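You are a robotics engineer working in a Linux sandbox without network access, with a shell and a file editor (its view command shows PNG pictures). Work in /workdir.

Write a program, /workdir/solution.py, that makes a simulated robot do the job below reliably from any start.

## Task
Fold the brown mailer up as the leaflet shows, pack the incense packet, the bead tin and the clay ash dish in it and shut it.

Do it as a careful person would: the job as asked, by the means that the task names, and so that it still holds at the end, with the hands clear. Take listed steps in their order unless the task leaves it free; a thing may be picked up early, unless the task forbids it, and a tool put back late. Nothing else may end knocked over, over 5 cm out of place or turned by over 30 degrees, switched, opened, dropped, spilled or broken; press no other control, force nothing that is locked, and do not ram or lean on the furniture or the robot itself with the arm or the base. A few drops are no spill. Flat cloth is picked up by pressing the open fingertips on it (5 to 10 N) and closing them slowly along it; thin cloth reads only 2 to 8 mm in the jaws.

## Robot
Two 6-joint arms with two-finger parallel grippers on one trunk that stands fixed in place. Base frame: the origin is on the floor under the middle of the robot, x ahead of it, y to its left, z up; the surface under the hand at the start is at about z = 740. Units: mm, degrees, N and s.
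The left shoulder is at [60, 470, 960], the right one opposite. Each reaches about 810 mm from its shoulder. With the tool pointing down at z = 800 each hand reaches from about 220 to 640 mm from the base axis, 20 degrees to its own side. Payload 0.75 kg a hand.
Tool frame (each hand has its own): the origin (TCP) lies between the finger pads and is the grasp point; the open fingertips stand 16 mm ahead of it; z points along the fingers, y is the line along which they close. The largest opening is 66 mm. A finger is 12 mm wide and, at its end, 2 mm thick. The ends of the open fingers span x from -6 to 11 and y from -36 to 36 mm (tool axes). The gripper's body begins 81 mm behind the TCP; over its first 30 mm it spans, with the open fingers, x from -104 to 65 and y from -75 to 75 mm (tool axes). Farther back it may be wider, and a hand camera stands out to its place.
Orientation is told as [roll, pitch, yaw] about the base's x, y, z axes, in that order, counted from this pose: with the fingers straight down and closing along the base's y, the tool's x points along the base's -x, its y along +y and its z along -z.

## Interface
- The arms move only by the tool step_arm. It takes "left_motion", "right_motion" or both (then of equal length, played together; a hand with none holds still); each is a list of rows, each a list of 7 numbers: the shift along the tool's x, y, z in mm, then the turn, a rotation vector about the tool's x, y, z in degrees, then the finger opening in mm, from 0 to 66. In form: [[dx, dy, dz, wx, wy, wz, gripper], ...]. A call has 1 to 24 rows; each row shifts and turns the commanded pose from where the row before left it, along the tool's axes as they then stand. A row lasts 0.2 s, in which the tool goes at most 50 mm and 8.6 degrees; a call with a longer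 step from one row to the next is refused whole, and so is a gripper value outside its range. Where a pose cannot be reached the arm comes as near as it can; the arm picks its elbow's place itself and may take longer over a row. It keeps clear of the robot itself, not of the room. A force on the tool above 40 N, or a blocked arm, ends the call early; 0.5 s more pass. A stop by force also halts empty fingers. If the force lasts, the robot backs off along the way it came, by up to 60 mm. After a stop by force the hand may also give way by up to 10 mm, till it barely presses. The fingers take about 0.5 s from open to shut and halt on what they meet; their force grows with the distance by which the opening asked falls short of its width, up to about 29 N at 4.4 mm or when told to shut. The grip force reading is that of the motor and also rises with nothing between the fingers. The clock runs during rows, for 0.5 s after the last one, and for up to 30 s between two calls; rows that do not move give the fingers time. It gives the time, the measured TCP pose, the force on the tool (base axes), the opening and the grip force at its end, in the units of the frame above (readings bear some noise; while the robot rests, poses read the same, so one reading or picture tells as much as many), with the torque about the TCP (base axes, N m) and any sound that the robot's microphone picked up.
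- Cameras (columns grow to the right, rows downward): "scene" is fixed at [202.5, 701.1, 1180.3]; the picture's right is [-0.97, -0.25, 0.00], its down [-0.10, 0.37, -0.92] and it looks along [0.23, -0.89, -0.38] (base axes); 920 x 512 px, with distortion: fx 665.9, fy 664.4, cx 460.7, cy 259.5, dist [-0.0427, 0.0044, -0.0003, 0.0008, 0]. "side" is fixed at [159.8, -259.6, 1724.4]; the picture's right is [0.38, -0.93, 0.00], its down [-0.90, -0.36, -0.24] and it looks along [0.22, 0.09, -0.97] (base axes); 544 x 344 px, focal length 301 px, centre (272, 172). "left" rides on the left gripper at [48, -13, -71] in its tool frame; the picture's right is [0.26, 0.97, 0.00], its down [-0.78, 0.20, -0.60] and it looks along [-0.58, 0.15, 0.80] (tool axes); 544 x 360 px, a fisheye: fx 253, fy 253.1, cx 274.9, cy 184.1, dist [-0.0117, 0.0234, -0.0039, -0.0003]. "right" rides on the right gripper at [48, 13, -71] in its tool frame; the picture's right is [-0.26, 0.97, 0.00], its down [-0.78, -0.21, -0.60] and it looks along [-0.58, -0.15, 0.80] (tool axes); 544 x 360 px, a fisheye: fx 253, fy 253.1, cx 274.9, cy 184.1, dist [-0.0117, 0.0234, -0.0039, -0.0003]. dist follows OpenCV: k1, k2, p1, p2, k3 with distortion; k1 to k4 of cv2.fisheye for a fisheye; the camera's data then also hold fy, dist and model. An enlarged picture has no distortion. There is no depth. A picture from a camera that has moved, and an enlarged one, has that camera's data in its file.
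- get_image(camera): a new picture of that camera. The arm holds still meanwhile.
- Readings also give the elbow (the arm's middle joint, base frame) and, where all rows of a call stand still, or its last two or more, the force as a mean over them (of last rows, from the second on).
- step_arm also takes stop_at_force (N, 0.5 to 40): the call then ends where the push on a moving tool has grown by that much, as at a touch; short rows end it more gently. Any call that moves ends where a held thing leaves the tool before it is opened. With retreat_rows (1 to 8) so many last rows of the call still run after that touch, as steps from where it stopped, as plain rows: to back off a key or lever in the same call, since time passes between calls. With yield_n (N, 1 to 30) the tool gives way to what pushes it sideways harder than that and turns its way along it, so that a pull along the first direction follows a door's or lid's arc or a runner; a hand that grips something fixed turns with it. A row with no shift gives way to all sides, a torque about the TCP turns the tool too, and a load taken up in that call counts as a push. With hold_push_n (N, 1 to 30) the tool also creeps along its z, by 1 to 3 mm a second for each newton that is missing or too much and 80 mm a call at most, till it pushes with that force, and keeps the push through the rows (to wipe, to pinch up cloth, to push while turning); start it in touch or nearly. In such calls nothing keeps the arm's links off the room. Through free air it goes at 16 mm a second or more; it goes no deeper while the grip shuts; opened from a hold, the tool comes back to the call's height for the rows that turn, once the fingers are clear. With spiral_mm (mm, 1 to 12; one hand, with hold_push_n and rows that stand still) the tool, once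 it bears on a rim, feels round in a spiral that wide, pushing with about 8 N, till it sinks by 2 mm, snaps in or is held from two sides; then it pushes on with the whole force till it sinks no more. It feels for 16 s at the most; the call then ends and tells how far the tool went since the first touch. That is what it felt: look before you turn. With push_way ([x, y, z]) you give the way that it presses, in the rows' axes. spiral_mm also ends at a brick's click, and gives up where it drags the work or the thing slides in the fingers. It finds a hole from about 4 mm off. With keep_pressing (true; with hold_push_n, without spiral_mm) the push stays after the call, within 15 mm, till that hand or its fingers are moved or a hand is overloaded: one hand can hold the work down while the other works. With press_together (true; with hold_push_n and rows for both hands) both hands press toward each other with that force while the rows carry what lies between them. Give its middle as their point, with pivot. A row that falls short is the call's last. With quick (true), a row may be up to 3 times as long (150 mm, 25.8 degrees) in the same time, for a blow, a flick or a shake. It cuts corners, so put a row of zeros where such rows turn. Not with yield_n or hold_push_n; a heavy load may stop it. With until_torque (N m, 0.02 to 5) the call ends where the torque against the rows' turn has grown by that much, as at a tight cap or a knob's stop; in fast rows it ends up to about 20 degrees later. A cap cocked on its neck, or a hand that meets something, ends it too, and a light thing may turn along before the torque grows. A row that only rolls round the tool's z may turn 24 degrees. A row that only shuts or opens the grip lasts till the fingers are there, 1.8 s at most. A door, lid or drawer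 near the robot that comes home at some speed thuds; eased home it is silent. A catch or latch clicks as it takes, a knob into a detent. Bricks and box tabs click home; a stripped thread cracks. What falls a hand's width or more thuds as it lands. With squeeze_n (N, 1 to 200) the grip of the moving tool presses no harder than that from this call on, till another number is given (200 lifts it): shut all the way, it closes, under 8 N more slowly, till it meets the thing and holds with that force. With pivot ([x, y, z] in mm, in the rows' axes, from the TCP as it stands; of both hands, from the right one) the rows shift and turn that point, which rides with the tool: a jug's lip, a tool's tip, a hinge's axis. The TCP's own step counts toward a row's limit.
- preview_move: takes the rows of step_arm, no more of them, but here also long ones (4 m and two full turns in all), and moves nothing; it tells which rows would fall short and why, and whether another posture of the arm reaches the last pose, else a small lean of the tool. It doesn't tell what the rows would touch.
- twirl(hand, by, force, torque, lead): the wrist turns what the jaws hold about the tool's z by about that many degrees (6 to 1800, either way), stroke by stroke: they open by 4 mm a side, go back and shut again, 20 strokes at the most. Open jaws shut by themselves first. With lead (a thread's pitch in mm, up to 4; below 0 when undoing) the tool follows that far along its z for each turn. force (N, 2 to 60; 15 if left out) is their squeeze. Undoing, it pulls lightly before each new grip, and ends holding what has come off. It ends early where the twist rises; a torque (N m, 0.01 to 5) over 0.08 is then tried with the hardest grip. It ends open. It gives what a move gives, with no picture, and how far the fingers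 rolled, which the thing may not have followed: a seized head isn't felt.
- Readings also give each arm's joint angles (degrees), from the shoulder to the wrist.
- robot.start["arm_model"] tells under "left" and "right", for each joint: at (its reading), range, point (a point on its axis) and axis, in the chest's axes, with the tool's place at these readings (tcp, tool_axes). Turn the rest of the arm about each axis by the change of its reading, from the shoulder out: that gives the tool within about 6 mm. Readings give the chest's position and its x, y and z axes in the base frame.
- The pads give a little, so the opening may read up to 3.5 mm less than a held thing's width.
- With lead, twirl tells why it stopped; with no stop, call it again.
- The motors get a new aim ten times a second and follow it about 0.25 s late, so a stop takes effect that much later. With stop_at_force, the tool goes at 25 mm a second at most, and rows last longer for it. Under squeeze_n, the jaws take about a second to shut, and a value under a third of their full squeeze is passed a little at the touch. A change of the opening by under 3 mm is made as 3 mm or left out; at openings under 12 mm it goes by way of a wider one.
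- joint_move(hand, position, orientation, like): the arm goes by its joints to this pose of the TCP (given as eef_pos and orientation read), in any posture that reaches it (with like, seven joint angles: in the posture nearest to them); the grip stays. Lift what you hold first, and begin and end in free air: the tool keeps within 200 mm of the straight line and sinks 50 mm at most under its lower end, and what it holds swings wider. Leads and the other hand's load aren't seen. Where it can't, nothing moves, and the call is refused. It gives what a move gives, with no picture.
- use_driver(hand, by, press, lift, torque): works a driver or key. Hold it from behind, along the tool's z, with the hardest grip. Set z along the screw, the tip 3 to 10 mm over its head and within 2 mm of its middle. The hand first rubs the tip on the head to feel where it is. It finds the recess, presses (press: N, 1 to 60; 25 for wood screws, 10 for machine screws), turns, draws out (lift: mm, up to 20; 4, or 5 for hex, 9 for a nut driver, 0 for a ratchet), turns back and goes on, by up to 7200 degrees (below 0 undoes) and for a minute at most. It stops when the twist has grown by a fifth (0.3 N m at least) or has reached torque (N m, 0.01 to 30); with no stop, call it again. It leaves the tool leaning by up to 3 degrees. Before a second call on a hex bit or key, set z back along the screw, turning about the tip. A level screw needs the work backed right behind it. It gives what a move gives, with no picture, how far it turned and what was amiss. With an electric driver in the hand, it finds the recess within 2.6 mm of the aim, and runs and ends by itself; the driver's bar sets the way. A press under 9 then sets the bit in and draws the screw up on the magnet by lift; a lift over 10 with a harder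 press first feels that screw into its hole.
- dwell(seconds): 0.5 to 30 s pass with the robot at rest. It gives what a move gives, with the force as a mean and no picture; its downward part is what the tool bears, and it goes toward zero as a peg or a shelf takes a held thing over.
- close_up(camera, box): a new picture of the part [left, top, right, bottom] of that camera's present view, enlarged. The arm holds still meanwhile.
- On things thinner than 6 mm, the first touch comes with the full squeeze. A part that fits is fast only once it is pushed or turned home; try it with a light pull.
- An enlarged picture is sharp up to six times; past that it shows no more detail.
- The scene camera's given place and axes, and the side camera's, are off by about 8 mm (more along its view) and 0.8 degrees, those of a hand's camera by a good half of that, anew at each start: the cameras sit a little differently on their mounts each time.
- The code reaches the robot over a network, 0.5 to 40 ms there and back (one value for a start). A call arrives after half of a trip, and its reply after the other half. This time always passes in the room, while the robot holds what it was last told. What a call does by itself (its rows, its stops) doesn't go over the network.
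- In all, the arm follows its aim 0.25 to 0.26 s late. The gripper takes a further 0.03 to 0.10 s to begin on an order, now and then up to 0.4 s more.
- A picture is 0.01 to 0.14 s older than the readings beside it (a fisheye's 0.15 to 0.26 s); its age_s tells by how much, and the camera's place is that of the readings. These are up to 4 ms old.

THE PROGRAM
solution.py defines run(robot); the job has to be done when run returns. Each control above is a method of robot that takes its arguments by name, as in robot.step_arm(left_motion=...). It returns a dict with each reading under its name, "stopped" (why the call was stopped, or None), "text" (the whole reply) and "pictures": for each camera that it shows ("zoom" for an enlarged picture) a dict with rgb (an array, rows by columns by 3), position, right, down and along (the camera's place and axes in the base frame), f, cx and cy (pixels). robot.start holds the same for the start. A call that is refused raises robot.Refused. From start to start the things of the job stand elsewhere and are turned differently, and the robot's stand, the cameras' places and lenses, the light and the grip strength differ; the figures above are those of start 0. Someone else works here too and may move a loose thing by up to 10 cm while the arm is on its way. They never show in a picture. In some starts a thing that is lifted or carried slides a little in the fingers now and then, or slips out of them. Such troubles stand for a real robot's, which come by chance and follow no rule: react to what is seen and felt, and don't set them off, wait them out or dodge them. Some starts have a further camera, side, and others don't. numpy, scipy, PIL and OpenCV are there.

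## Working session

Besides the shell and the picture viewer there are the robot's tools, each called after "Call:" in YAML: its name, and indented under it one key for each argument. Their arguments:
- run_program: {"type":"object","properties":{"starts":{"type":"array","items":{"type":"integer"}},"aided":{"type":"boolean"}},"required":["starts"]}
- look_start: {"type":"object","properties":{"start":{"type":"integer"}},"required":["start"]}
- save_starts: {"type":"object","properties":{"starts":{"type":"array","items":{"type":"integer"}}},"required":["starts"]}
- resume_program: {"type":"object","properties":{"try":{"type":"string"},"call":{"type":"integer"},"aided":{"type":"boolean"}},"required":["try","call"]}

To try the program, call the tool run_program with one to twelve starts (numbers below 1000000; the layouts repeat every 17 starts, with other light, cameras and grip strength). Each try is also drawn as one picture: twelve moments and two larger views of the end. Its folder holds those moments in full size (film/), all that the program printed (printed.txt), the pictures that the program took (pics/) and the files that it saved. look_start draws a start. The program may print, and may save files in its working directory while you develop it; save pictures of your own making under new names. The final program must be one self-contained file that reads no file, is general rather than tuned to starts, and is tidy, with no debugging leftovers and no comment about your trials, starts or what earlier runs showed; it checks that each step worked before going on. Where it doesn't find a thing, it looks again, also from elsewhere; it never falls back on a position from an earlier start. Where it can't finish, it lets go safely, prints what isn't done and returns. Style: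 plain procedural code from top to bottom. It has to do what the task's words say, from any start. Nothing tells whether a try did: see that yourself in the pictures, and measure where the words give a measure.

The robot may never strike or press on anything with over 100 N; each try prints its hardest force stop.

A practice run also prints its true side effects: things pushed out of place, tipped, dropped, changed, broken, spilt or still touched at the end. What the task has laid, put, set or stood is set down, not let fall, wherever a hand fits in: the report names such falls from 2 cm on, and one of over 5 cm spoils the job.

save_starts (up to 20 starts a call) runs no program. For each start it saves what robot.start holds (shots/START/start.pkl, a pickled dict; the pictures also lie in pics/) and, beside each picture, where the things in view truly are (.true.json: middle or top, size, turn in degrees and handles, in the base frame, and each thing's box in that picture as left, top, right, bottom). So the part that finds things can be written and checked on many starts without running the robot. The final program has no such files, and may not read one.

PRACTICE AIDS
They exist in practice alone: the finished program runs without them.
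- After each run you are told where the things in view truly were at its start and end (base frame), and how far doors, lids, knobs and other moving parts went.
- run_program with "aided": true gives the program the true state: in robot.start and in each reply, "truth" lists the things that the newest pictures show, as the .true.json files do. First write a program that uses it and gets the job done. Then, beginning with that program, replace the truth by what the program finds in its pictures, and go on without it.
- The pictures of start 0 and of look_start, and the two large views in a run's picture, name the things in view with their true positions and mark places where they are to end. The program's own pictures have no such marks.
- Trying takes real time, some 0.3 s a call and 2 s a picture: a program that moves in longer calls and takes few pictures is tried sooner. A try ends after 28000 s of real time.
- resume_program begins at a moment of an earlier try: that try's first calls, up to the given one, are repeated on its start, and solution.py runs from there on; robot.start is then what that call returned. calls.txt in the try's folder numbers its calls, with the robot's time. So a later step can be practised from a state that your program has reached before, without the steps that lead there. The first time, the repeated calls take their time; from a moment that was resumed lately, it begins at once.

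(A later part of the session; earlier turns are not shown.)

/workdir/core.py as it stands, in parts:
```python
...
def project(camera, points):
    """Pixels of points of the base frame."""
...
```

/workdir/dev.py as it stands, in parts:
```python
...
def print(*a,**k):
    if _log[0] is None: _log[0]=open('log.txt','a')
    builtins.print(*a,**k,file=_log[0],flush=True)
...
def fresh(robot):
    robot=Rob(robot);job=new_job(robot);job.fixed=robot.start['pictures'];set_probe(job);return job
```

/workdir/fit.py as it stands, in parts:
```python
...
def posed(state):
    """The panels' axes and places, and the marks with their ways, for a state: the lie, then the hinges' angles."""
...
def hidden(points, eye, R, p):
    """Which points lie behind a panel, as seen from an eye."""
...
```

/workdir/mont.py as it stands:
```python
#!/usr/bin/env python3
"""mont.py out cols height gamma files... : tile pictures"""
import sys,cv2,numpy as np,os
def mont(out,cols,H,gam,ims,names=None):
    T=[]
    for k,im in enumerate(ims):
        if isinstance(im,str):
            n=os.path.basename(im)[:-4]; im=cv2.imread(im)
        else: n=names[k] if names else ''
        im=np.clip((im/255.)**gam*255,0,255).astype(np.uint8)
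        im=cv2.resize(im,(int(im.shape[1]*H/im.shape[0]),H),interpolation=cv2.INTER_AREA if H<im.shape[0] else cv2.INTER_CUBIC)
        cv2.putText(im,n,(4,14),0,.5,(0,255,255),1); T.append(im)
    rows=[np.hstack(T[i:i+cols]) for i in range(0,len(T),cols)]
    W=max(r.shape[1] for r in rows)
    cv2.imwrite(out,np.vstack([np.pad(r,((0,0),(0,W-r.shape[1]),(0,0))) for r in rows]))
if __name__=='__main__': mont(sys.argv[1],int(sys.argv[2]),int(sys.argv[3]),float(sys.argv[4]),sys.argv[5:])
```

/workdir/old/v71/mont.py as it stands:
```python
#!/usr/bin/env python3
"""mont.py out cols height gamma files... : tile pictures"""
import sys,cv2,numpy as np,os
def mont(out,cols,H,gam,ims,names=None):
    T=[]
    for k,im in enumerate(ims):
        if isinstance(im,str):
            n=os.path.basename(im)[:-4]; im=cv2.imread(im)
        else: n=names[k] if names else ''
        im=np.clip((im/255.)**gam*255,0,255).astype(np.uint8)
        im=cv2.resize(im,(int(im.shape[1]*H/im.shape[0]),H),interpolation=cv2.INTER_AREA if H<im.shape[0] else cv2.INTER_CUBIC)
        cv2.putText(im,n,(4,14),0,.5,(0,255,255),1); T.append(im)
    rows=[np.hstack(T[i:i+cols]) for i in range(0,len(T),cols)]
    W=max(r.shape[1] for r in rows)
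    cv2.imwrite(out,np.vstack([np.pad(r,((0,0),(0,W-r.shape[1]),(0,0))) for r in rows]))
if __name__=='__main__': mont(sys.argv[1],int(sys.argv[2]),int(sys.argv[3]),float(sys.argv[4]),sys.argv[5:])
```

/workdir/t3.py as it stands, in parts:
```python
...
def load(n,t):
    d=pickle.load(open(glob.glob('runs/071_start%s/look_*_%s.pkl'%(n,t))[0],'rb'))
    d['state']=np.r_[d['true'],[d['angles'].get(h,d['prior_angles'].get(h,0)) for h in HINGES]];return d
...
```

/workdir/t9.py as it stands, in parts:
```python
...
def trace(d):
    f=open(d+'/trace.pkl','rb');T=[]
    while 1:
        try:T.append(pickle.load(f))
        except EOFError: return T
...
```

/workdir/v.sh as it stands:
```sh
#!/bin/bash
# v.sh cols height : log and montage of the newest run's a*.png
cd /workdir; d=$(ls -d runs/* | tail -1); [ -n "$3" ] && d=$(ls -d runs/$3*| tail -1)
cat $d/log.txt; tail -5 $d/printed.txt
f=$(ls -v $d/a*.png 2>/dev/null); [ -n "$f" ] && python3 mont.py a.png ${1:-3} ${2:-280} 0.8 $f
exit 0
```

```bash
cd /workdir; cat > tr.py <<'E'
import pickle,sys,glob,numpy as np
np.set_printoptions(precision=1,suppress=True,linewidth=220)
d=glob.glob('/workdir/runs/%s*'%sys.argv[1])[0];a,b=map(int,sys.argv[2:4]);hs=sys.argv[4] if len(sys.argv)>4 else 'lr'
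f=open(d+'/trace.pkl','rb')
while 1:
    try: n,st,h=pickle.load(f)
    except EOFError: break
    if a<=n<=b: print(n,'/'.join([s for s in st if s not in('stages','run','persist','<lambda>')][-3:]),*['| %s %s d%s F%s T%s g%.1f %.0f'%(k[0],v[0],v[1]-v[0],np.round(v[2]),v[3],v[4],v[5]) for k,v in h.items() if k[0] in hs])
E
python3 tr.py 073_start3 262 325 l; python3 tr.py 073_start5 321 340 l
```

```text
262 hold_floor/approach/travel | l [-141.3   -8.4    5.9] d[2.3 1.5 0.6] F[-0. -2. 25.] T[ 0.4 -0.1  0. ] g65.8 0
263 hold_floor/approach/arrive | l [-141.3   -8.4    5.9] d[2.2 1.5 0.6] F[ 1. -1. 26.] T[ 0.3 -0.1  0.1] g65.8 0
264 hold_floor/approach/arrive | l [-141.3   -8.4    5.9] d[2.3 1.5 0.6] F[ 0. -2. 25.] T[ 0.3 -0.1  0. ] g65.8 0
265 hold_floor/approach/arrive | l [-141.3   -8.4    5.9] d[2.3 1.5 0.6] F[-1. -1. 26.] T[ 0.3 -0.   0. ] g65.8 0
266 hold_floor/approach/arrive | l [-141.3   -8.4    5.9] d[2.3 1.5 0.6] F[-0. -2. 25.] T[ 0.4 -0.1  0. ] g65.8 0
267 hold/hold_floor/move | l [-141.3   -8.4    5.9] d[2.2 1.6 0.6] F[ 2.  0. 22.] T[ 0.2 -0.1 -0.1] g65.8 0
268 hold/let_go/move | l [-141.3   -8.4   13.9] d[1.4 0.7 0.8] F[ 0.  1. -3.] T[0. 0. 0.] g66.0 0
269 let_go/leave/move | l [-173.5   -8.4   92.2] d[ 1.2 -1.2 -0.2] F[ 1.  2. -2.] T[0.1 0.1 0. ] g66.0 0
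270 look/view_from/travel | l [-57.8 -77.1 202.9] d[-2.1  1.   0.1] F[-0.  0. -1.] T[-0. -0. -0.] g66.0 0
272 look/view_from/travel | l [-135.7  -33.9  178.3] d[-2.6 -0.7 -1. ] F[ 2.  2. -1.] T[-0.1  0.   0. ] g66.0 0
274 square_wall/approach/travel | l [-90.  -42.   94.7] d[0.6 2.3 0.6] F[-3. -2. -0.] T[-0.  -0.   0.1] g36.1 0
275 square_wall/approach/arrive | l [-90.9 -23.   25.1] d[1.1 0.9 0.4] F[-1.  0.  0.] T[-0.  0.  0.] g36.1 0
276 square_wall/approach/arrive | l [-90.  -18.7  24.2] d[0.5 1.  1.1] F[-2. -1.  1.] T[-0.  0. -0.] g36.1 0
277 square_wall/approach/arrive | l [-89.7 -17.6  23.8] d[-0.2  0.2 -0.5] F[-3. -2.  1.] T[0. 0. 0.] g36.1 0
278 stand_outer_wall/square_wall/move | l [-90.  -17.6  23.8] d[-1.6 -0.4 -0.8] F[ 3.  1. -0.] T[-0.  0.  0.] g2.6 8
279 stand_outer_wall/square_wall/move | l [-90.  -13.1  13.6] d[-0.9 -1.5  1.2] F[-4. -3. 12.] T[ 0.1 -0.   0. ] g2.2 13
280 stand_outer_wall/square_wall/move | l [-90.  -22.9  90.2] d[-0.6  1.4 -0.2] F[ 0.  0. -2.] T[ 0. -0.  0.] g24.2 0
281 square_wall/approach/travel | l [-90.    3.3  97.4] d[-1.4  1.2  0.8] F[-3. -2.  1.] T[-0.1  0.  -0. ] g36.1 0
282 square_wall/approach/arrive | l [-84.1  15.8  29.8] d[-0.1 -1.1 -0.1] F[ 0. -1.  0.] T[-0.  0.  0.] g36.1 0
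283 square_wall/approach/arrive | l [-88.5  16.9  25.3] d[ 0.2 -0.5  1. ] F[1. 1. 1.] T[-0.1  0.  -0. ] g36.1 0
284 square_wall/approach/arrive | l [-90.6  17.   23. ] d[ 0.6 -0.4 -0.3] F[ 0. -0.  2.] T[-0.   0.  -0.1] g36.1 0
285 square_wall/approach/arrive | l [-90.9  17.6  22.8] d[-0.9  0.3 -1. ] F[-0. -0.  0.] T[ 0. -0. -0.] g36.1 0
286 stand_outer_wall/square_wall/move | l [-90.   17.6  23.8] d[ 3.5 -1.4  1.3] F[-1. -1.  0.] T[-0.1 -0.   0.1] g3.5 6
287 stand_outer_wall/square_wall/move | l [-90.   13.1  13.6] d[ 2.3 10.7 13.5] F[-2.  2. 23.] T[-0.3  0.2  0.1] g2.4 12
288 stand_outer_wall/square_wall/move | l [-90.  -15.6  84.8] d[-0.7  1.  -1.2] F[ 2.  1. -1.] T[ 0. -0. -0.] g24.2 0
289 stand_outer_wall/leave/move | l [-210.   -15.6   84.8] d[ 0.9 -0.   0.6] F[ 3.  1. -2.] T[0. 0. 0.] g24.2 0
290 look/view_from/travel | l [-57.8 -77.1 202.9] d[-1.1 -1.5 -1.3] F[-3. -2. -0.] T[ 0.1 -0.  -0. ] g65.6 0
292 look/view_from/travel | l [-135.7  -33.9  178.3] d[-2.1 -1.9 -1.5] F[ 2.  3. -0.] T[-0.1 -0.   0. ] g65.6 0
294 raise_side/approach/travel | l [-221.1  -14.    81.5] d[ 4.  -1.2 -0.1] F[1. 0. 1.] T[ 0.1  0.1 -0. ] g65.6 0
295 raise_side/approach/arrive | l [-218.2  -19.9   34.4] d[2.6 0.7 0.9] F[ 0. -2.  1.] T[-0. -0.  0.] g65.6 0
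296 raise_side/approach/arrive | l [-219.7  -15.3   32.5] d[0.8 1.3 0.5] F[ 1. -2.  2.] T[-0.1 -0.   0. ] g65.6 0
297 raise_side/approach/arrive | l [-220.9  -12.6   31.8] d[ 0.1 -0.1 -1.1] F[ 0. -0.  1.] T[-0.  0.  0.] g65.6 0
298 raise_side/approach/arrive | l [-221.6  -12.1   30.6] d[-0.4  0.3 -0.1] F[-0. -0.  0.] T[-0. -0.  0.] g65.6 0
299 stand_outer_wall/raise_side/move | l [-143.6  -14.   112.9] d[-2.4 -0.2 -0.5] F[-1.  0. -2.] T[ 0. -0. -0.] g65.8 0
300 stand_outer_wall/raise_side/move | l [-31.3 -14.  112.6] d[-2.5  0.8  1.8] F[-3. -4.  3.] T[-0.1  0.1 -0. ] g65.6 0
302 stand_outer_wall/raise_side/move | l [-131.1  -14.   121.7] d[-2.1 -1.3 -1.2] F[0. 0. 1.] T[0.  0.  0.1] g65.6 0
303 raise_side/leave/move | l [-181.1  -14.   151.7] d[-1.3  0.1 -0.8] F[ 1.  3. -3.] T[ 0.1 -0.   0. ] g65.6 0
304 look/view_from/travel | l [-57.8 -77.1 202.9] d[-2.3  3.   1.8] F[-2. -1. -1.] T[-0.  0.  0.] g65.6 0
306 look/view_from/travel | l [-135.7  -33.9  178.3] d[-4.   1.3  0.1] F[ 1.  2. -1.] T[-0.  0. -0.] g65.6 0
308 roll_side/approach/travel | l [-220.    -7.1  126.8] d[-0.1  0.3 -1.4] F[1. 0. 2.] T[-0.1  0.   0. ] g51.7 0
309 roll_side/approach/arrive | l [-221.6   -2.4   91.8] d[ 0.7 -0.8 -0.2] F[-0. -0.  1.] T[-0.1  0.  -0. ] g51.7 0
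310 roll_side/approach/arrive | l [-220.2   -6.1   88. ] d[0.  0.4 1.2] F[-1.  0.  1.] T[-0.   0.1 -0.1] g51.7 0
311 roll_side/approach/arrive | l [-220.    -6.9   86.7] d[ 0.5 -0.6  0.1] F[ 0. -0.  2.] T[-0. -0.  0.] g51.7 0
312 lock_side/roll_side/move | l [-103.    -7.1   85.8] d[-1.5  3.9  3. ] F[-4. -2.  0.] T[ 0.  -0.1 -0. ] g51.5 0
313 lock_side/roll_side/move | l [-75.  -8.   4.] d[-0.1  6.6  4.5] F[-3.  0.  4.] T[-0.   0.2  0. ] g38.1 2
314 lock_side/clamp_side/move | l [-89.2  -8.    4. ] d[1.  4.3 1.1] F[ 6.  3. -3.] T[0.1 0.  0.1] g12.3 11
315 lock_side/clamp_side/move | l [-90.  -8.   4.] d[-0.1  4.3  0.9] F[ 5.  3. -3.] T[0.1 0.1 0.1] g8.4 25
316 lock_side/clamp_side/move | l [-90.  -8.   4.] d[0.1 3.9 0.9] F[7. 5. 8.] T[ 0.1 -0.  -0. ] g9.7 10
317 lock_side/seat_side/move | l [-90.  -8.  17.] d[ 1.1  0.8 -2.5] F[ 7.  2. -7.] T[ 0.1 -0.1 -0. ] g15.0 6
318 lock_side/seat_side/move | l [-90.  -8.  17.] d[ 0.1  0.2 -2.6] F[ 5.  3. -6.] T[0.  0.1 0. ] g13.2 6
319 lock_side/seat_side/move | l [-90.  -8.   4.] d[-2.6 -1.9  0.4] F[-0. -2. 20.] T[-0.1 -0.   0.1] g10.3 7
320 lock_side/seat_side/move | l [-90.  -8.  17.] d[-1.7 -0.9 -2.9] F[ 3. -0. -5.] T[ 0.  -0.1  0. ] g12.8 2
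321 lock_side/seat_side/move | l [-90.  -8.  17.] d[-3.1 -0.2 -2.2] F[ 2.  1. -0.] T[-0.   0.   0.1] g8.6 14
322 lock_side/seat_side/move | l [-90.  -8.   4.] d[-3.3  1.2  0.9] F[ 0. -1. 19.] T[ 0.  -0.   0.1] g8.8 13
323 lock_side/seat_side/move | l [-90.  -8.  17.] d[-3.4  1.8 -1.1] F[ 2. -0. -4.] T[ 0.  -0.1  0. ] g14.1 1
324 lock_side/seat_side/move | l [-90.  -8.  17.] d[-3.3  1.7 -0.6] F[ 4.  2. -0.] T[0.  0.1 0.1] g8.4 19
325 lock_side/seat_side/move | l [-90.  -8.   4.] d[-3.1  2.3  5.7] F[-3. -3. 25.] T[0.1 0.1 0.1] g8.6 20
321 square_wall/approach/travel | l [-90.  -42.   94.7] d[0.2 2.9 0.5] F[-3. -1.  1.] T[ 0. -0.  0.] g35.9 0
322 square_wall/approach/arrive | l [-90.7 -23.   25.1] d[-0.2  1.2  2. ] F[-2. -1.  1.] T[-0.  0.  0.] g35.9 0
323 square_wall/approach/arrive | l [-90.3 -18.4  24.7] d[-0.9  1.3  0.1] F[-2. -1.  0.] T[-0.  0.  0.] g35.9 0
324 square_wall/approach/arrive | l [-90.1 -16.6  24.1] d[1.8 0.7 0.4] F[-0. -1.  2.] T[-0.  0. -0.] g35.9 0
325 square_wall/approach/arrive | l [-88.3 -15.8  24.6] d[-0.5 -0.1 -0.4] F[-2. -1.  0.] T[-0. -0. -0.] g35.9 0
326 stand_outer_wall/square_wall/move | l [-90.  -17.6  23.8] d[-1.1 -0.7 -1.7] F[ 2.  3. -0.] T[0.1 0.  0. ] g2.3 13
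327 stand_outer_wall/square_wall/move | l [-90.  -13.1  13.6] d[-0.2 -1.9  1. ] F[-4. -6. 16.] T[ 0.1 -0.   0.1] g2.3 12
328 stand_outer_wall/square_wall/move | l [-90.  -22.9  90.2] d[ 0.6  0.9 -1.6] F[-1.  1. -2.] T[0.1 0.  0. ] g24.2 0
329 square_wall/approach/travel | l [-90.    3.3  97.4] d[-1.2  0.6  0.1] F[-3. -2.  0.] T[-0. -0.  0.] g36.1 0
330 square_wall/approach/arrive | l [-89.5  11.4  25.3] d[0.9 1.5 0.2] F[-2. -3.  0.] T[ 0.  -0.1 -0. ] g36.1 0
331 square_wall/approach/arrive | l [-89.6  16.4  24.2] d[ 0.2 -1.1  0. ] F[-3. -1.  1.] T[-0.  0.  0.] g36.1 0
332 square_wall/approach/arrive | l [-89.9  17.7  23.9] d[1.4 2.7 1. ] F[-1. -1.  1.] T[0. 0. 0.] g36.1 0
333 stand_outer_wall/square_wall/move | l [-90.   17.6  23.8] d[-2.2 -4.7 -2.5] F[ 1. -0.  2.] T[ 0.  0. -0.] g2.3 11
334 stand_outer_wall/square_wall/move | l [-90.   13.1  13.6] d[-1.7 -3.5 -3.5] F[ 0. -2. 10.] T[-0.  0.  0.] g2.3 12
335 stand_outer_wall/square_wall/move | l [-90.  -15.6  84.8] d[-1.4 -1.  -1.8] F[ 2.  1. -1.] T[ 0. -0. -0.] g24.2 0
336 stand_outer_wall/leave/move | l [-210.   -15.6   84.8] d[-0.9 -3.9  0.9] F[ 2.  1. -1.] T[-0.  -0.   0.1] g24.2 0
337 look/view_from/travel | l [-57.8 -77.1 202.9] d[-1.8 -0.7 -3.8] F[-2. -1.  0.] T[ 0. -0. -0.] g65.8 0
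339 look/view_from/travel | l [-135.7  -33.9  178.3] d[-1.2 -1.7 -0.6] F[ 3.  1. -0.] T[-0.  0.  0.] g65.8 0
```

```bash
cd /workdir; cat > lk.py <<'E'
import pickle,sys,glob,numpy as np,cv2
from fit import *
def draw(cam,state,hands=None):
    img=cv2.resize(cam['rgb'][:,:,::-1],None,fx=1.5,fy=1.5,interpolation=cv2.INTER_CUBIC)
    if state is not None:
        R,p,P,_=posed(state);v=~hidden(P,cam['position'],R,p)
        for u in project(cam,P[v]): cv2.circle(img,tuple(np.int32(u*1.5+.25)),1,(0,255,0),-1)
    return img
if __name__=='__main__':
    rows=[]
    for a in sys.argv[1:]:
        run,n=a.split(':');raw=n.endswith('r');n=n.rstrip('r');L=pickle.load(open(glob.glob('/workdir/runs/%s*/look_%04d.pkl'%(run,int(n)))[0],'rb'))
        rows.append(np.hstack([draw(c,None if raw else L['found']) for c in L['cams'][:2]]))
    cv2.imwrite('a.png',np.vstack(rows))
E
python3 lk.py 073_start3:273r 073_start3:293r
```

```text
(no output)
```

View /workdir/a.png

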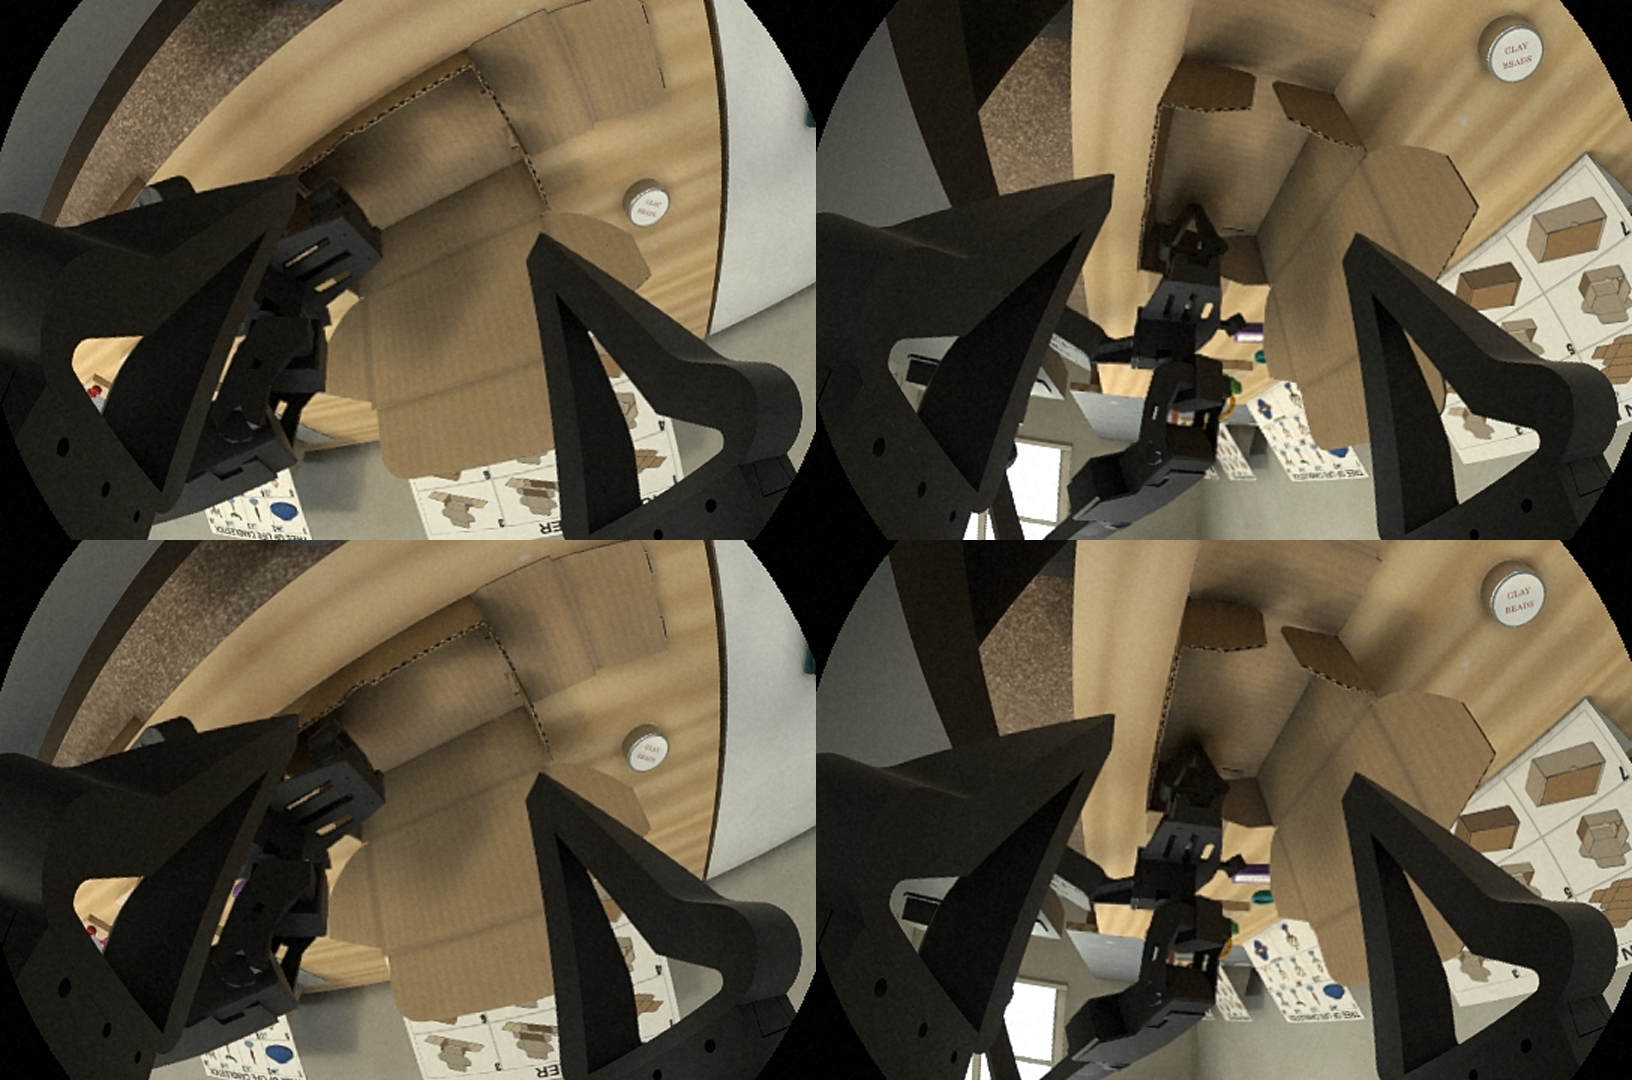

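```bash
cd /workdir; python3 tr.py 073_start0 130 146; echo; python3 tr.py 073_start3 138 153; python3 - <<'E'
import pickle,glob
for s in (3,5,7):
    for f in sorted(glob.glob('runs/073_start%d/look_*.pkl'%s)):
        L=pickle.load(open(f,'rb'))
        if L['who'] in('turn_in_ears','stand_outer_wall'): print(s,f[-8:-4],L['who'],{k:L['angles'].get(k) for k in('front','back')},L['found'][3:5].round())
E
```

```text
130 tip_base/approach/arrive | l [-35.7 -90.1  12.4] d[-2.2  1.4  0.7] F[-1. -0.  2.] T[ 0. -0. -0.] g66.0 0 | r [ 72.  100.    4.3] d[-3.1 -0.4 -0.4] F[-3.  1. 16.] T[-0.2  0.1 -0. ] g0.0 20
131 tip_base/approach/arrive | l [-39.5 -89.2   8.1] d[ 0.5 -0.3 -0. ] F[-0. -1.  1.] T[0. 0. 0.] g66.0 0 | r [ 72.  100.    4.3] d[-3.1 -0.4 -0.4] F[-4.  1. 16.] T[-0.2  0.   0. ] g0.0 20
132 tip_base/approach/arrive | l [-40.  -89.4   6.4] d[1.4 0.4 0.6] F[1. 0. 0.] T[0.  0.1 0. ] g66.0 0 | r [ 72.  100.    4.3] d[-3.1 -0.4 -0.4] F[-3.  2. 16.] T[-0.2  0.1  0. ] g0.0 20
133 tip_base/approach/arrive | l [-39.8 -89.3   6.4] d[ 0.4  0.7 -0.1] F[ 1. -1.  1.] T[0.  0.1 0. ] g66.0 0 | r [ 72.  100.    4.3] d[-3.1 -0.4 -0.4] F[-3.  1. 16.] T[-0.2  0.1  0. ] g0.0 20
135 tip_base/swing/move | l [-40.   74.5 133. ] d[ 1.6 -4.1  0.6] F[-3. -5.  2.] T[-0.1  0.  -0.1] g66.0 0 | r [ 72.  100.    4.3] d[-2.9  0.1 -0.3] F[-2.  1. 15.] T[-0.2  0.1 -0.1] g0.0 20
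137 tip_base/swing/move | l [-40.  -21.9  99.7] d[ 1.2 -1.2  1.1] F[-0.  0.  1.] T[-0. -0. -0.] g66.0 0 | r [ 72.  100.    4.3] d[-2.8  0.1 -0.3] F[-2.  0. 16.] T[-0.2  0.  -0. ] g0.0 20
138 tip_base/leave/move | l [-70.  -31.9 159.7] d[-0.8 -0.9 -1.6] F[ 3.  1. -0.] T[ 0.  -0.1  0. ] g66.0 0 | r [ 72.  100.    4.3] d[-2.8  0.1 -0.3] F[-2.  0. 15.] T[-0.2  0.1 -0.1] g0.0 19
139 tip_base/let_go/move | l [-70.  -31.9 159.7] d[-1.5 -1.3 -1.3] F[ 3.  3. -1.] T[ 0. -0.  0.] g66.0 0 | r [ 72.  100.   12.3] d[ 0.6 -2.4 -7.7] F[-3.  4. -2.] T[ 0.   0.1 -0. ] g0.0 20
140 let_go/leave/move | l [-70.  -31.9 159.7] d[-1.9 -1.4 -1.3] F[ 3.  1. -0.] T[0. 0. 0.] g66.0 0 | r [ 99.7 107.4  93.3] d[  3.8  -6.7 -15.4] F[-2.  4. -1.] T[0. 0. 0.] g0.0 20
141 tip_base/hold_outer_wall/travel | l [-70.  -31.9 159.7] d[-2.  -1.4 -1. ] F[ 2.  1. -1.] T[ 0. -0.  0.] g66.0 0 | r [142.   32.5  83.7] d[ -2.3  -7.1 -19.8] F[-1.  3. -2.] T[-0.  0.  0.] g65.5 0
142 hold_outer_wall/swing/move | l [-70.  -31.9 159.7] d[-2.4 -1.5 -0.6] F[ 2.  1. -1.] T[-0. -0.  0.] g66.0 0 | r [142.   -7.9  10.9] d[-11.7   0.6  -2.2] F[ 8. -3. 20.] T[-0.7 -0.1  0.3] g66.0 1
143 tip_base/hold_outer_wall/move | l [-72.9 -33.9 158.9] d[0. 0. 0.] F[-1. -0.  1.] T[-0. -0.  0.] g66.0 0 | r [127.   -5.2   9.1] d[0. 0. 0.] F[ 2. -0.  5.] T[-0.2 -0.   0.1] g65.5 0
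144 back_off/move | l [-83.6 -33.6 245.6] d[ 1.1  0.5 -3.1] F[-0.  0. -1.] T[-0. -0. -0.] g66.0 0 | r [127.   -5.2   9.1] d[0.  0.1 0.1] F[ 2. -1.  4.] T[-0.1 -0.   0. ] g65.8 0
145 back_off/move | l [-83.6 -33.6 245.6] d[ 0.9  0.6 -2. ] F[ 0.  1. -2.] T[-0.   0.  -0.1] g66.0 0 | r [176.2  -5.5  76.3] d[-8.1  6.9 13.7] F[-2.  2. -2.] T[ 0.  -0.  -0.1] g65.5 0
146 back_off/park | l [-269.6  -58.9  240. ] d[-2.  -0.2 -2.9] F[ 2.  2. -0.] T[-0. -0.  0.] g66.0 0 | r [330.1 -79.6 240. ] d[ 3.7  3.1 13.5] F[ 0.  0. -2.] T[0. 0. 0.] g65.5 0

138 tip_base/approach/arrive | l [-34.4 -92.5  12.4] d[-0.3  3.3  1.2] F[ 0. -0.  0.] T[-0.  0.  0.] g66.0 0 | r [ 72.  100.    4.3] d[-1.  -0.3  0. ] F[-1. -1. 23.] T[-0.2  0.1  0. ] g0.0 18
139 tip_base/approach/arrive | l [-38.7 -89.3   8.2] d[ 0.9 -1.2  0.5] F[1. 0. 1.] T[0.  0.  0.1] g66.0 0 | r [ 72.  100.    4.3] d[-1.  -0.3  0. ] F[ 0. -1. 23.] T[-0.3  0.1  0. ] g0.0 18
140 tip_base/approach/arrive | l [-39.9 -89.3   6.4] d[-0.9 -0.3 -0.4] F[-0. -1.  1.] T[-0.  -0.   0.1] g66.0 0 | r [ 72.  100.    4.3] d[-1.  -0.3  0. ] F[ 1. -1. 21.] T[-0.2  0.1  0. ] g0.0 18
141 tip_base/approach/arrive | l [-40.5 -89.2   6. ] d[-0.5 -0.4 -0.3] F[-1. -1.  1.] T[ 0.1 -0.   0. ] g66.0 0 | r [ 72.  100.    4.3] d[-1.  -0.3  0. ] F[ 1. -1. 22.] T[-0.3  0.1  0. ] g0.0 18
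143 tip_base/swing/move | l [-40.   74.5 133. ] d[ 6.  -5.4  2.8] F[-2. -5.  2.] T[-0.1  0.   0. ] g66.0 0 | r [ 72.  100.    4.3] d[-1.3  0.   0. ] F[-0.  0. 21.] T[-0.3  0.   0. ] g0.0 19
145 tip_base/swing/move | l [-40.  -21.9  99.7] d[ 1.6 -0.3  1.1] F[ 3.  2. -1.] T[-0. -0. -0.] g66.0 0 | r [ 72.  100.    4.3] d[-1.3  0.   0.1] F[ 1. -1. 22.] T[-0.2  0.   0. ] g0.0 18
146 tip_base/leave/move | l [-70.  -31.9 159.7] d[ 1.2 -1.2 -1.1] F[2. 2. 0.] T[-0.  -0.   0.1] g66.0 0 | r [ 72.  100.    4.3] d[-1.3  0.   0.1] F[ 1. -0. 22.] T[-0.2  0.1  0. ] g0.0 18
147 tip_base/let_go/move | l [-70.  -31.9 159.7] d[ 0.5 -1.3 -0.7] F[ 3.  2. -0.] T[-0.  -0.   0.1] g66.0 0 | r [ 72.  100.   12.3] d[ 0.3 -2.6 -6.1] F[-4.  4. -2.] T[0. 0. 0.] g0.0 18
148 let_go/leave/move | l [-70.  -31.9 159.7] d[ 0.3 -1.3 -0.7] F[ 2.  1. -2.] T[-0.  -0.   0.1] g66.0 0 | r [ 99.7 107.4  93.3] d[-1.3 -2.6 -4.9] F[-3.  5. -1.] T[ 0.  0. -0.] g0.0 19
149 tip_base/hold_outer_wall/travel | l [-70.  -31.9 159.7] d[ 0.  -1.3 -0.5] F[ 1.  1. -0.] T[-0. -0.  0.] g66.0 0 | r [142.   32.5  83.7] d[ 1.7 -0.1 -2.2] F[-2.  3. -1.] T[-0.1 -0.   0. ] g66.0 0
150 hold_outer_wall/swing/move | l [-70.  -31.9 159.7] d[-0.4 -1.3 -0.4] F[ 2.  1. -1.] T[-0. -0.  0.] g66.0 0 | r [142.   -7.9  10.9] d[2.1 2.9 0.5] F[-0.  1.  0.] T[-0.  0.  0.] g66.0 0
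151 tip_base/hold_outer_wall/move | l [-70.  -31.9 159.7] d[-0.6 -1.3 -0.3] F[ 2.  1. -1.] T[-0.  0.  0.] g66.0 0 | r [142.   -8.    5.9] d[1.2 3.4 1.4] F[ 1. -0. 27.] T[-0.6  0.1  0.3] g66.0 0
152 hold_outer_wall/level/move | l [-70.  -31.9 159.7] d[-0.6 -1.3 -0.2] F[2. 1. 0.] T[-0. -0.  0.] g66.0 0 | r [142.   -8.    5.9] d[1.2 3.5 1.4] F[-3. -0. 23.] T[-0.1  0.1 -0.2] g66.0 0
153 look/view_from/travel | l [-57.8 -77.1 202.9] d[-1.3 -0.4  0.5] F[-0.  0. -2.] T[-0. -0.  0.] g66.0 0 | r [142.   -8.    5.9] d[1.2 3.4 1.4] F[-0. -1. 27.] T[-0.1  0.1 -0.2] g66.0 0
3 0226 turn_in_ears {'front': 82.4, 'back': 76.6} [83. 77.]
3 0236 turn_in_ears {'front': 82.4, 'back': 76.6} [82. 76.]
3 0261 turn_in_ears {'front': 82.5, 'back': 80.3} [83. 80.]
3 0273 stand_outer_wall {'front': 82.5, 'back': 80.3} [83. 80.]
3 0293 stand_outer_wall {'front': 89.9, 'back': 75.3} [90. 76.]
3 0307 stand_outer_wall {'front': 89.8, 'back': 75.3} [90. 76.]
3 0345 stand_outer_wall {'front': 89.8, 'back': 80.6} [90. 80.]
3 0358 stand_outer_wall {'front': 89.8, 'back': 80.6} [90. 77.]
3 0383 stand_outer_wall {'front': 89.7, 'back': 87.0} [90. 87.]
3 0397 stand_outer_wall {'front': 89.7, 'back': 87.0} [89. 88.]
5 0275 turn_in_ears {'front': 80.2, 'back': 76.1} [94. 77.]
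5 0285 turn_in_ears {'front': 80.2, 'back': 76.1} [94. 76.]
5 0309 turn_in_ears {'front': 82.0, 'back': 77.8} [95. 77.]
5 0320 stand_outer_wall {'front': 82.0, 'back': 77.8} [94. 78.]
5 0340 stand_outer_wall {'front': 87.9, 'back': 87.4} [89. 87.]
5 0353 stand_outer_wall {'front': 87.6, 'back': 87.3} [88. 87.]
5 0372 stand_outer_wall {'front': 87.9, 'back': 87.9} [89. 88.]
5 0386 stand_outer_wall {'front': 88.1, 'back': 88.0} [89. 88.]
7 0283 turn_in_ears {'front': 81.8, 'back': 78.4} [91. 78.]
7 0294 turn_in_ears {'front': 81.8, 'back': 78.4} [91. 78.]
7 0318 turn_in_ears {'front': 82.0, 'back': 79.8} [91. 79.]
7 0330 stand_outer_wall {'front': 82.0, 'back': 79.8} [91. 80.]
7 0350 stand_outer_wall {'front': 88.5, 'back': 76.7} [90. 76.]
7 0364 stand_outer_wall {'front': 88.3, 'back': 76.7} [89. 76.]
7 0403 stand_outer_wall {'front': 88.0, 'back': 78.2} [91. 76.]
7 0417 stand_outer_wall {'front': 88.0, 'back': 78.2} [91. 76.]
7 0443 stand_outer_wall {'front': 87.9, 'back': 86.1} [89. 86.]
7 0457 stand_outer_wall {'front': 87.9, 'back': 86.0} [89. 83.]
```

View /workdir/runs/073_start0/film.png

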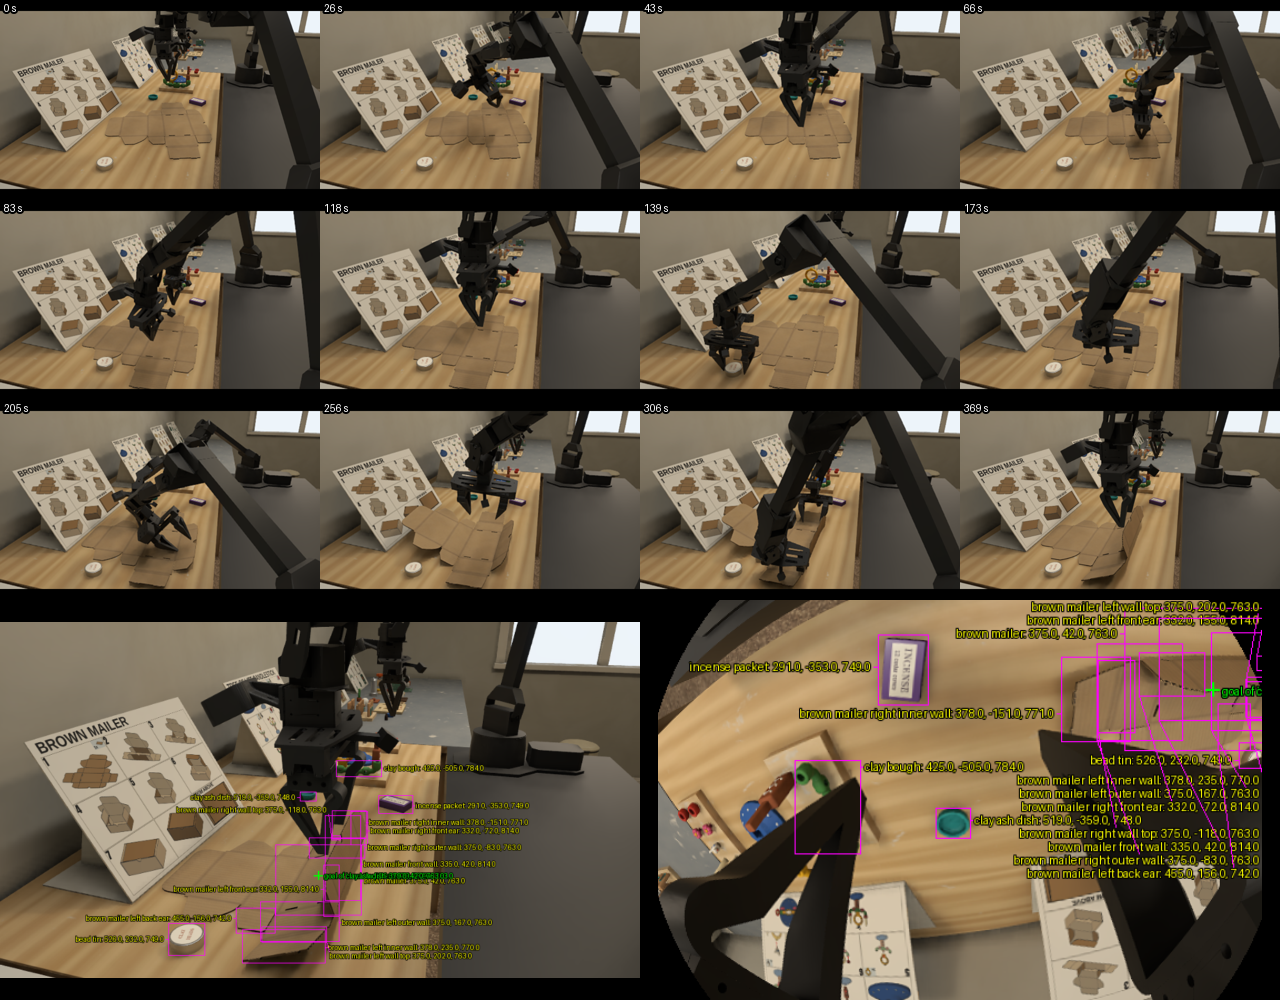

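```bash
cd /workdir; cat > solution.py <<'E'
import sys; sys.path.insert(0,'/workdir')
from dev import *
def run(robot):
    job=fresh(robot);r=job.robot
    def rd(t,o): print(t,o['time'],o['left_eef_pos'],o['left_orientation'],o['left_joint angles'],[l for l in o['text'].split('\n') if not l.startswith(('left_','right_','chest','time'))])
    o=r.step_arm(left_motion=[[0,0,0,0,0,0,66]]*2);rd('start',o)
    o=r.step_arm(left_motion=[[30,0,0,0,0,0,66]]*8);rd('in',o)
    o=r.step_arm(left_motion=[[0,0,0,0,0,0,66]]*2);rd('still',o)
    o=r.step_arm(left_motion=[[-30,0,0,0,0,0,66]]*8);rd('back',o)
    p,e,q=o['left_eef_pos'],o['left_orientation'],o['left_joint angles']
    for k in range(2):
        o=r.joint_move(hand='left',position=list(map(float,p)),orientation=list(map(float,e)),like=list(map(float,q)));rd('jm',o)
    o=r.step_arm(left_motion=[[0,0,0,0,0,0,66]]*2);rd('still',o)
    o=r.step_arm(left_motion=[[30,0,0,0,0,0,66]]*10+[[-30,0,0,0,0,0,66]]*10);rd('in-back',o)
    o=r.joint_move(hand='left',position=list(map(float,p)),orientation=list(map(float,e)),like=list(map(float,q)));rd('jm',o)
    o=r.preview_move(left_motion=[[30,0,0,0,0,0,66]]*10);print(o)
    o=r.step_arm(left_motion=[[0,0,-5,0,0,0,66]]*4,stop_at_force=0.5);rd('stop',o)
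E
```

```text
(no output)
```

Call:
run_program:
  starts: [0]
  aided: true

```text
start 0: the program ran to its end; ended at 15 s after 11 calls; force stops 0; side effects: none; picture: runs/074_start0/film.png
truly, at the start (base frame, mm): brown mailer middle [348.0, -112.0, 741.0], turned -73.0 degrees; incense packet middle [291.0, -353.0, 749.0], turned -23.0 degrees; brown mailer inside top [352.0, -111.0, 743.0], turned -73.0 degrees; bead tin middle [506.0, 200.0, 749.0], turned -76.0 degrees; clay ash dish middle [519.0, -359.0, 748.0], turned -7.0 degrees; clay bough middle [425.0, -505.0, 784.0], turned 0.0 degrees; clay trunk middle [370.0, -563.0, 810.0], turned -90.0 degrees; clay wreath middle [467.0, -563.0, 809.0], turned 0.0 degrees; brown mailer left wall top middle [300.0, 41.0, 741.0], turned to 0.0 degrees (shut 90.0, open 0.0); brown mailer left back ear middle [394.0, 22.0, 741.0], turned to 0.0 degrees (shut 90.0, open 0.0); brown mailer left outer wall middle [310.0, 7.0, 741.0], turned to -0.0 degrees (shut 90.0, open 0.0); brown mailer left inner wall middle [290.0, 73.0, 741.0], turned to 0.0 degrees (shut 90.0, open 0.0); pegged painting block middle [425.0, -535.0, 756.0], turned -90.0 degrees; brown mailer right inner wall middle [406.0, -297.0, 741.0], turned to 0.0 degrees (shut 90.0, open 0.0); brown mailer left lid wing middle [478.0, 39.0, 741.0], turned to 0.0 degrees (shut 90.0, open 0.0); brown mailer left front ear middle [234.0, -28.0, 741.0], turned to -0.0 degrees (shut 90.0, open 0.0)
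truly, at the end (base frame, mm): brown mailer middle [348.0, -112.0, 741.0], turned -73.0 degrees; incense packet middle [291.0, -353.0, 749.0], turned -23.0 degrees; brown mailer inside top [352.0, -111.0, 743.0], turned -73.0 degrees; bead tin middle [506.0, 200.0, 749.0], turned -76.0 degrees; clay ash dish middle [519.0, -359.0, 748.0], turned -7.0 degrees; clay bough middle [425.0, -505.0, 784.0], turned 0.0 degrees; clay trunk middle [370.0, -563.0, 810.0], turned -90.0 degrees; brown mailer left wall top middle [300.0, 41.0, 741.0], turned to 0.0 degrees (shut 90.0, open 0.0); brown mailer left outer wall middle [310.0, 7.0, 741.0], turned to -0.0 degrees (shut 90.0, open 0.0); brown mailer left back ear middle [394.0, 22.0, 741.0], turned to 0.0 degrees (shut 90.0, open 0.0); clay wreath middle [467.0, -563.0, 809.0], turned 0.0 degrees; brown mailer left inner wall middle [290.0, 73.0, 741.0], turned to 0.0 degrees (shut 90.0, open 0.0); pegged painting block middle [425.0, -535.0, 756.0], turned -90.0 degrees; brown mailer right inner wall middle [406.0, -297.0, 741.0], turned to 0.0 degrees (shut 90.0, open 0.0); brown mailer left lid wing middle [478.0, 39.0, 741.0], turned to 0.0 degrees (shut 90.0, open 0.0); brown mailer left front ear middle [234.0, -28.0, 741.0], turned to -0.0 degrees (shut 90.0, open 0.0)
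truly, parts that move: brown mailer left wall top turns from 90 (shut) to 0 (open) degrees: 0 at the start, 0 to 0 on the way, 0 at the end; brown mailer left back ear turns from 90 (shut) to 0 (open) degrees: 0 at the start, 0 to 0 on the way, 0 at the end; brown mailer left outer wall turns from 90 (shut) to 0 (open) degrees: -0 at the start, -0 to -0 on the way, -0 at the end; brown mailer left inner wall turns from 90 (shut) to 0 (open) degrees: 0 at the start, 0 to 0 on the way, 0 at the end; brown mailer right inner wall turns from 90 (shut) to 0 (open) degrees: 0 at the start, 0 to 0 on the way, 0 at the end; brown mailer left lid wing turns from 90 (shut) to 0 (open) degrees: 0 at the start, 0 to 0 on the way, 0 at the end; brown mailer left front ear turns from 90 (shut) to 0 (open) degrees: -0 at the start, -0 to -0 on the way, -0 at the end; brown mailer right wall top turns from 90 (shut) to 0 (open) degrees: 0 at the start, 0 to 0 on the way, 0 at the end
```

```bash
cd /workdir; ./v.sh | cut -c1-700
```

```text
start 0.9 [350.4, 41.7, 994.6] [1.1, 0.7, -0.2] [55.9, 35.6, 0.0, 49.7, 0.0, 96.1, 55.6] ["left joints allow a turn about the tool's z of: [230.0, -120.0]"]
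in 3.0 [111.0, 41.3, 992.7] [1.7, 0.1, -0.5] [83.3, 16.1, 0.0, 81.5, 0.0, 84.1, 82.7] ["left joints allow a turn about the tool's z of: [250.0, -90.0]"]
still 3.9 [111.0, 41.4, 992.7] [1.6, 0.1, -0.4] [83.3, 16.0, 0.0, 81.6, 0.0, 84.0, 82.8] ["left joints allow a turn about the tool's z of: [250.0, -90.0]"]
back 6.0 [348.8, 44.3, 996.5] [1.0, 0.6, 0.1] [55.9, 34.6, 0.0, 50.9, 0.0, 95.7, 55.9] ["left joints allow a turn about the tool's z of: [230.0, -120.0]"]
jm 6.8 [348.7, 44.5, 990.6] [1.7, 1.1, 0.1] [55.9, 35.3, 0.0, 50.9, 0.0, 95.8, 55.9] []
jm 7.5 [348.6, 44.6, 990.4] [1.7, 1.1, 0.1] [55.9, 35.3, 0.0, 51.0, 0.0, 95.8, 55.9] []
still 8.4 [348.6, 44.6, 990.2] [1.8, 1.1, 0.1] [55.9, 35.3, 0.0, 51.0, 0.0, 95.8, 55.9] ["left joints allow a turn about the tool's z of: [230.0, -120.0]"]
in-back 12.9 [347.4, 45.7, 986.7] [2.3, 1.5, 0.4] [55.9, 35.5, 0.0, 51.4, 0.0, 95.9, 56.2] ["left joints allow a turn about the tool's z of: [230.0, -120.0]"]
jm 13.6 [347.9, 44.7, 987.1] [2.2, 1.4, 0.3] [55.9, 35.7, 0.0, 51.0, 0.0, 96.0, 56.1] []
{'stopped': None, 'text': 'every row is in reach', 'every row is in reach': '', 'truth': [{'name': 'brown mailer', 'centre': [348.0, -112.0, 741.0], 'size': [186.0, 108.0, 3.0], 'yaw': -73.0, 'tilt': 0, 'foot_top_z': [740.0, 743.0]}, {'name': 'incense packet', 'centre': [291.0, -353.0, 749.0], 'size': [70.0, 44.0, 18.0], 'yaw': -23.0, 'tilt': 0, 'foot_top_z': [740.0, 758.0]}, {'name': 'brown mailer inside', 'top': [352.0, -111.0, 743.0], 'size': [142.0, 81.0], 'yaw': -73.0}, {'name': 'bead tin', 'centre': [506.0, 200.0, 749.0], 'size': [50.0, 50.0, 18.0], 'yaw': -76.0, 'tilt': 0, 'foot_top_z': [740.0, 758.0]}, {'name': 'clay ash dish', 'centre': [519.0, -359.0, 748.0], 'size': [50.0, 48.0, 1
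   [11] STOP stopped in row 2 (left hand): the force on the tool changed by as much as was asked; the commanded pose now li
stop 14.6 [348.3, 44.7, 989.1] [2.2, 1.4, 0.3] [55.9, 35.7, 0.0, 50.6, 0.0, 96.4, 56.1] ["left joints allow a turn about the tool's z of: [230.0, -120.0]", "stopped in row 2 (left hand): the force on the tool changed by as much as was asked; the commanded pose now lies on the row's line, as far along as the tool got"]
```

```bash
cd /workdir; cat > solution.py <<'E'
import sys; sys.path.insert(0,'/workdir')
from dev import *
def run(robot):
    job=fresh(robot);r=job.robot
    def rd(t,o): print(t,o['time'],o['left_eef_pos'],o['left_orientation'],[l for l in o['text'].split('\n') if not l.startswith(('left_','right_','chest','time','left joints'))])
    o=r.step_arm(left_motion=[[0,0,0,0,0,0,66]]*2);rd('start',o)
    p,e,q=o['left_eef_pos'],o['left_orientation'],o['left_joint angles']
    jm=lambda:rd('jm',r.joint_move(hand='left',position=list(map(float,p)),orientation=list(map(float,e)),like=list(map(float,q))))
    o=r.step_arm(left_motion=[[-30,0,0,0,0,0,66]]*8);rd('out',o)
    o=r.step_arm(left_motion=[[0,0,0,0,0,0,66]]*2);rd('still',o)
    o=r.step_arm(left_motion=[[30,0,0,0,0,0,66]]*8);rd('back',o)
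    jm()
    o=r.step_arm(left_motion=[[-30,0,0,0,0,0,66]]*8+[[30,0,0,0,0,0,66]]*8);rd('out-back',o)
    jm()
    o=r.step_arm(left_motion=[[0,0,30,0,0,0,66]]*6);rd('down',o)
    o=r.step_arm(left_motion=[[30,0,0,0,0,0,66]]*6+[[-30,0,0,0,0,0,66]]*6);rd('in-back',o)
    o=r.step_arm(left_motion=[[0,0,-30,0,0,0,66]]*6);rd('up',o)
    jm()
E
```

```text
(no output)
```

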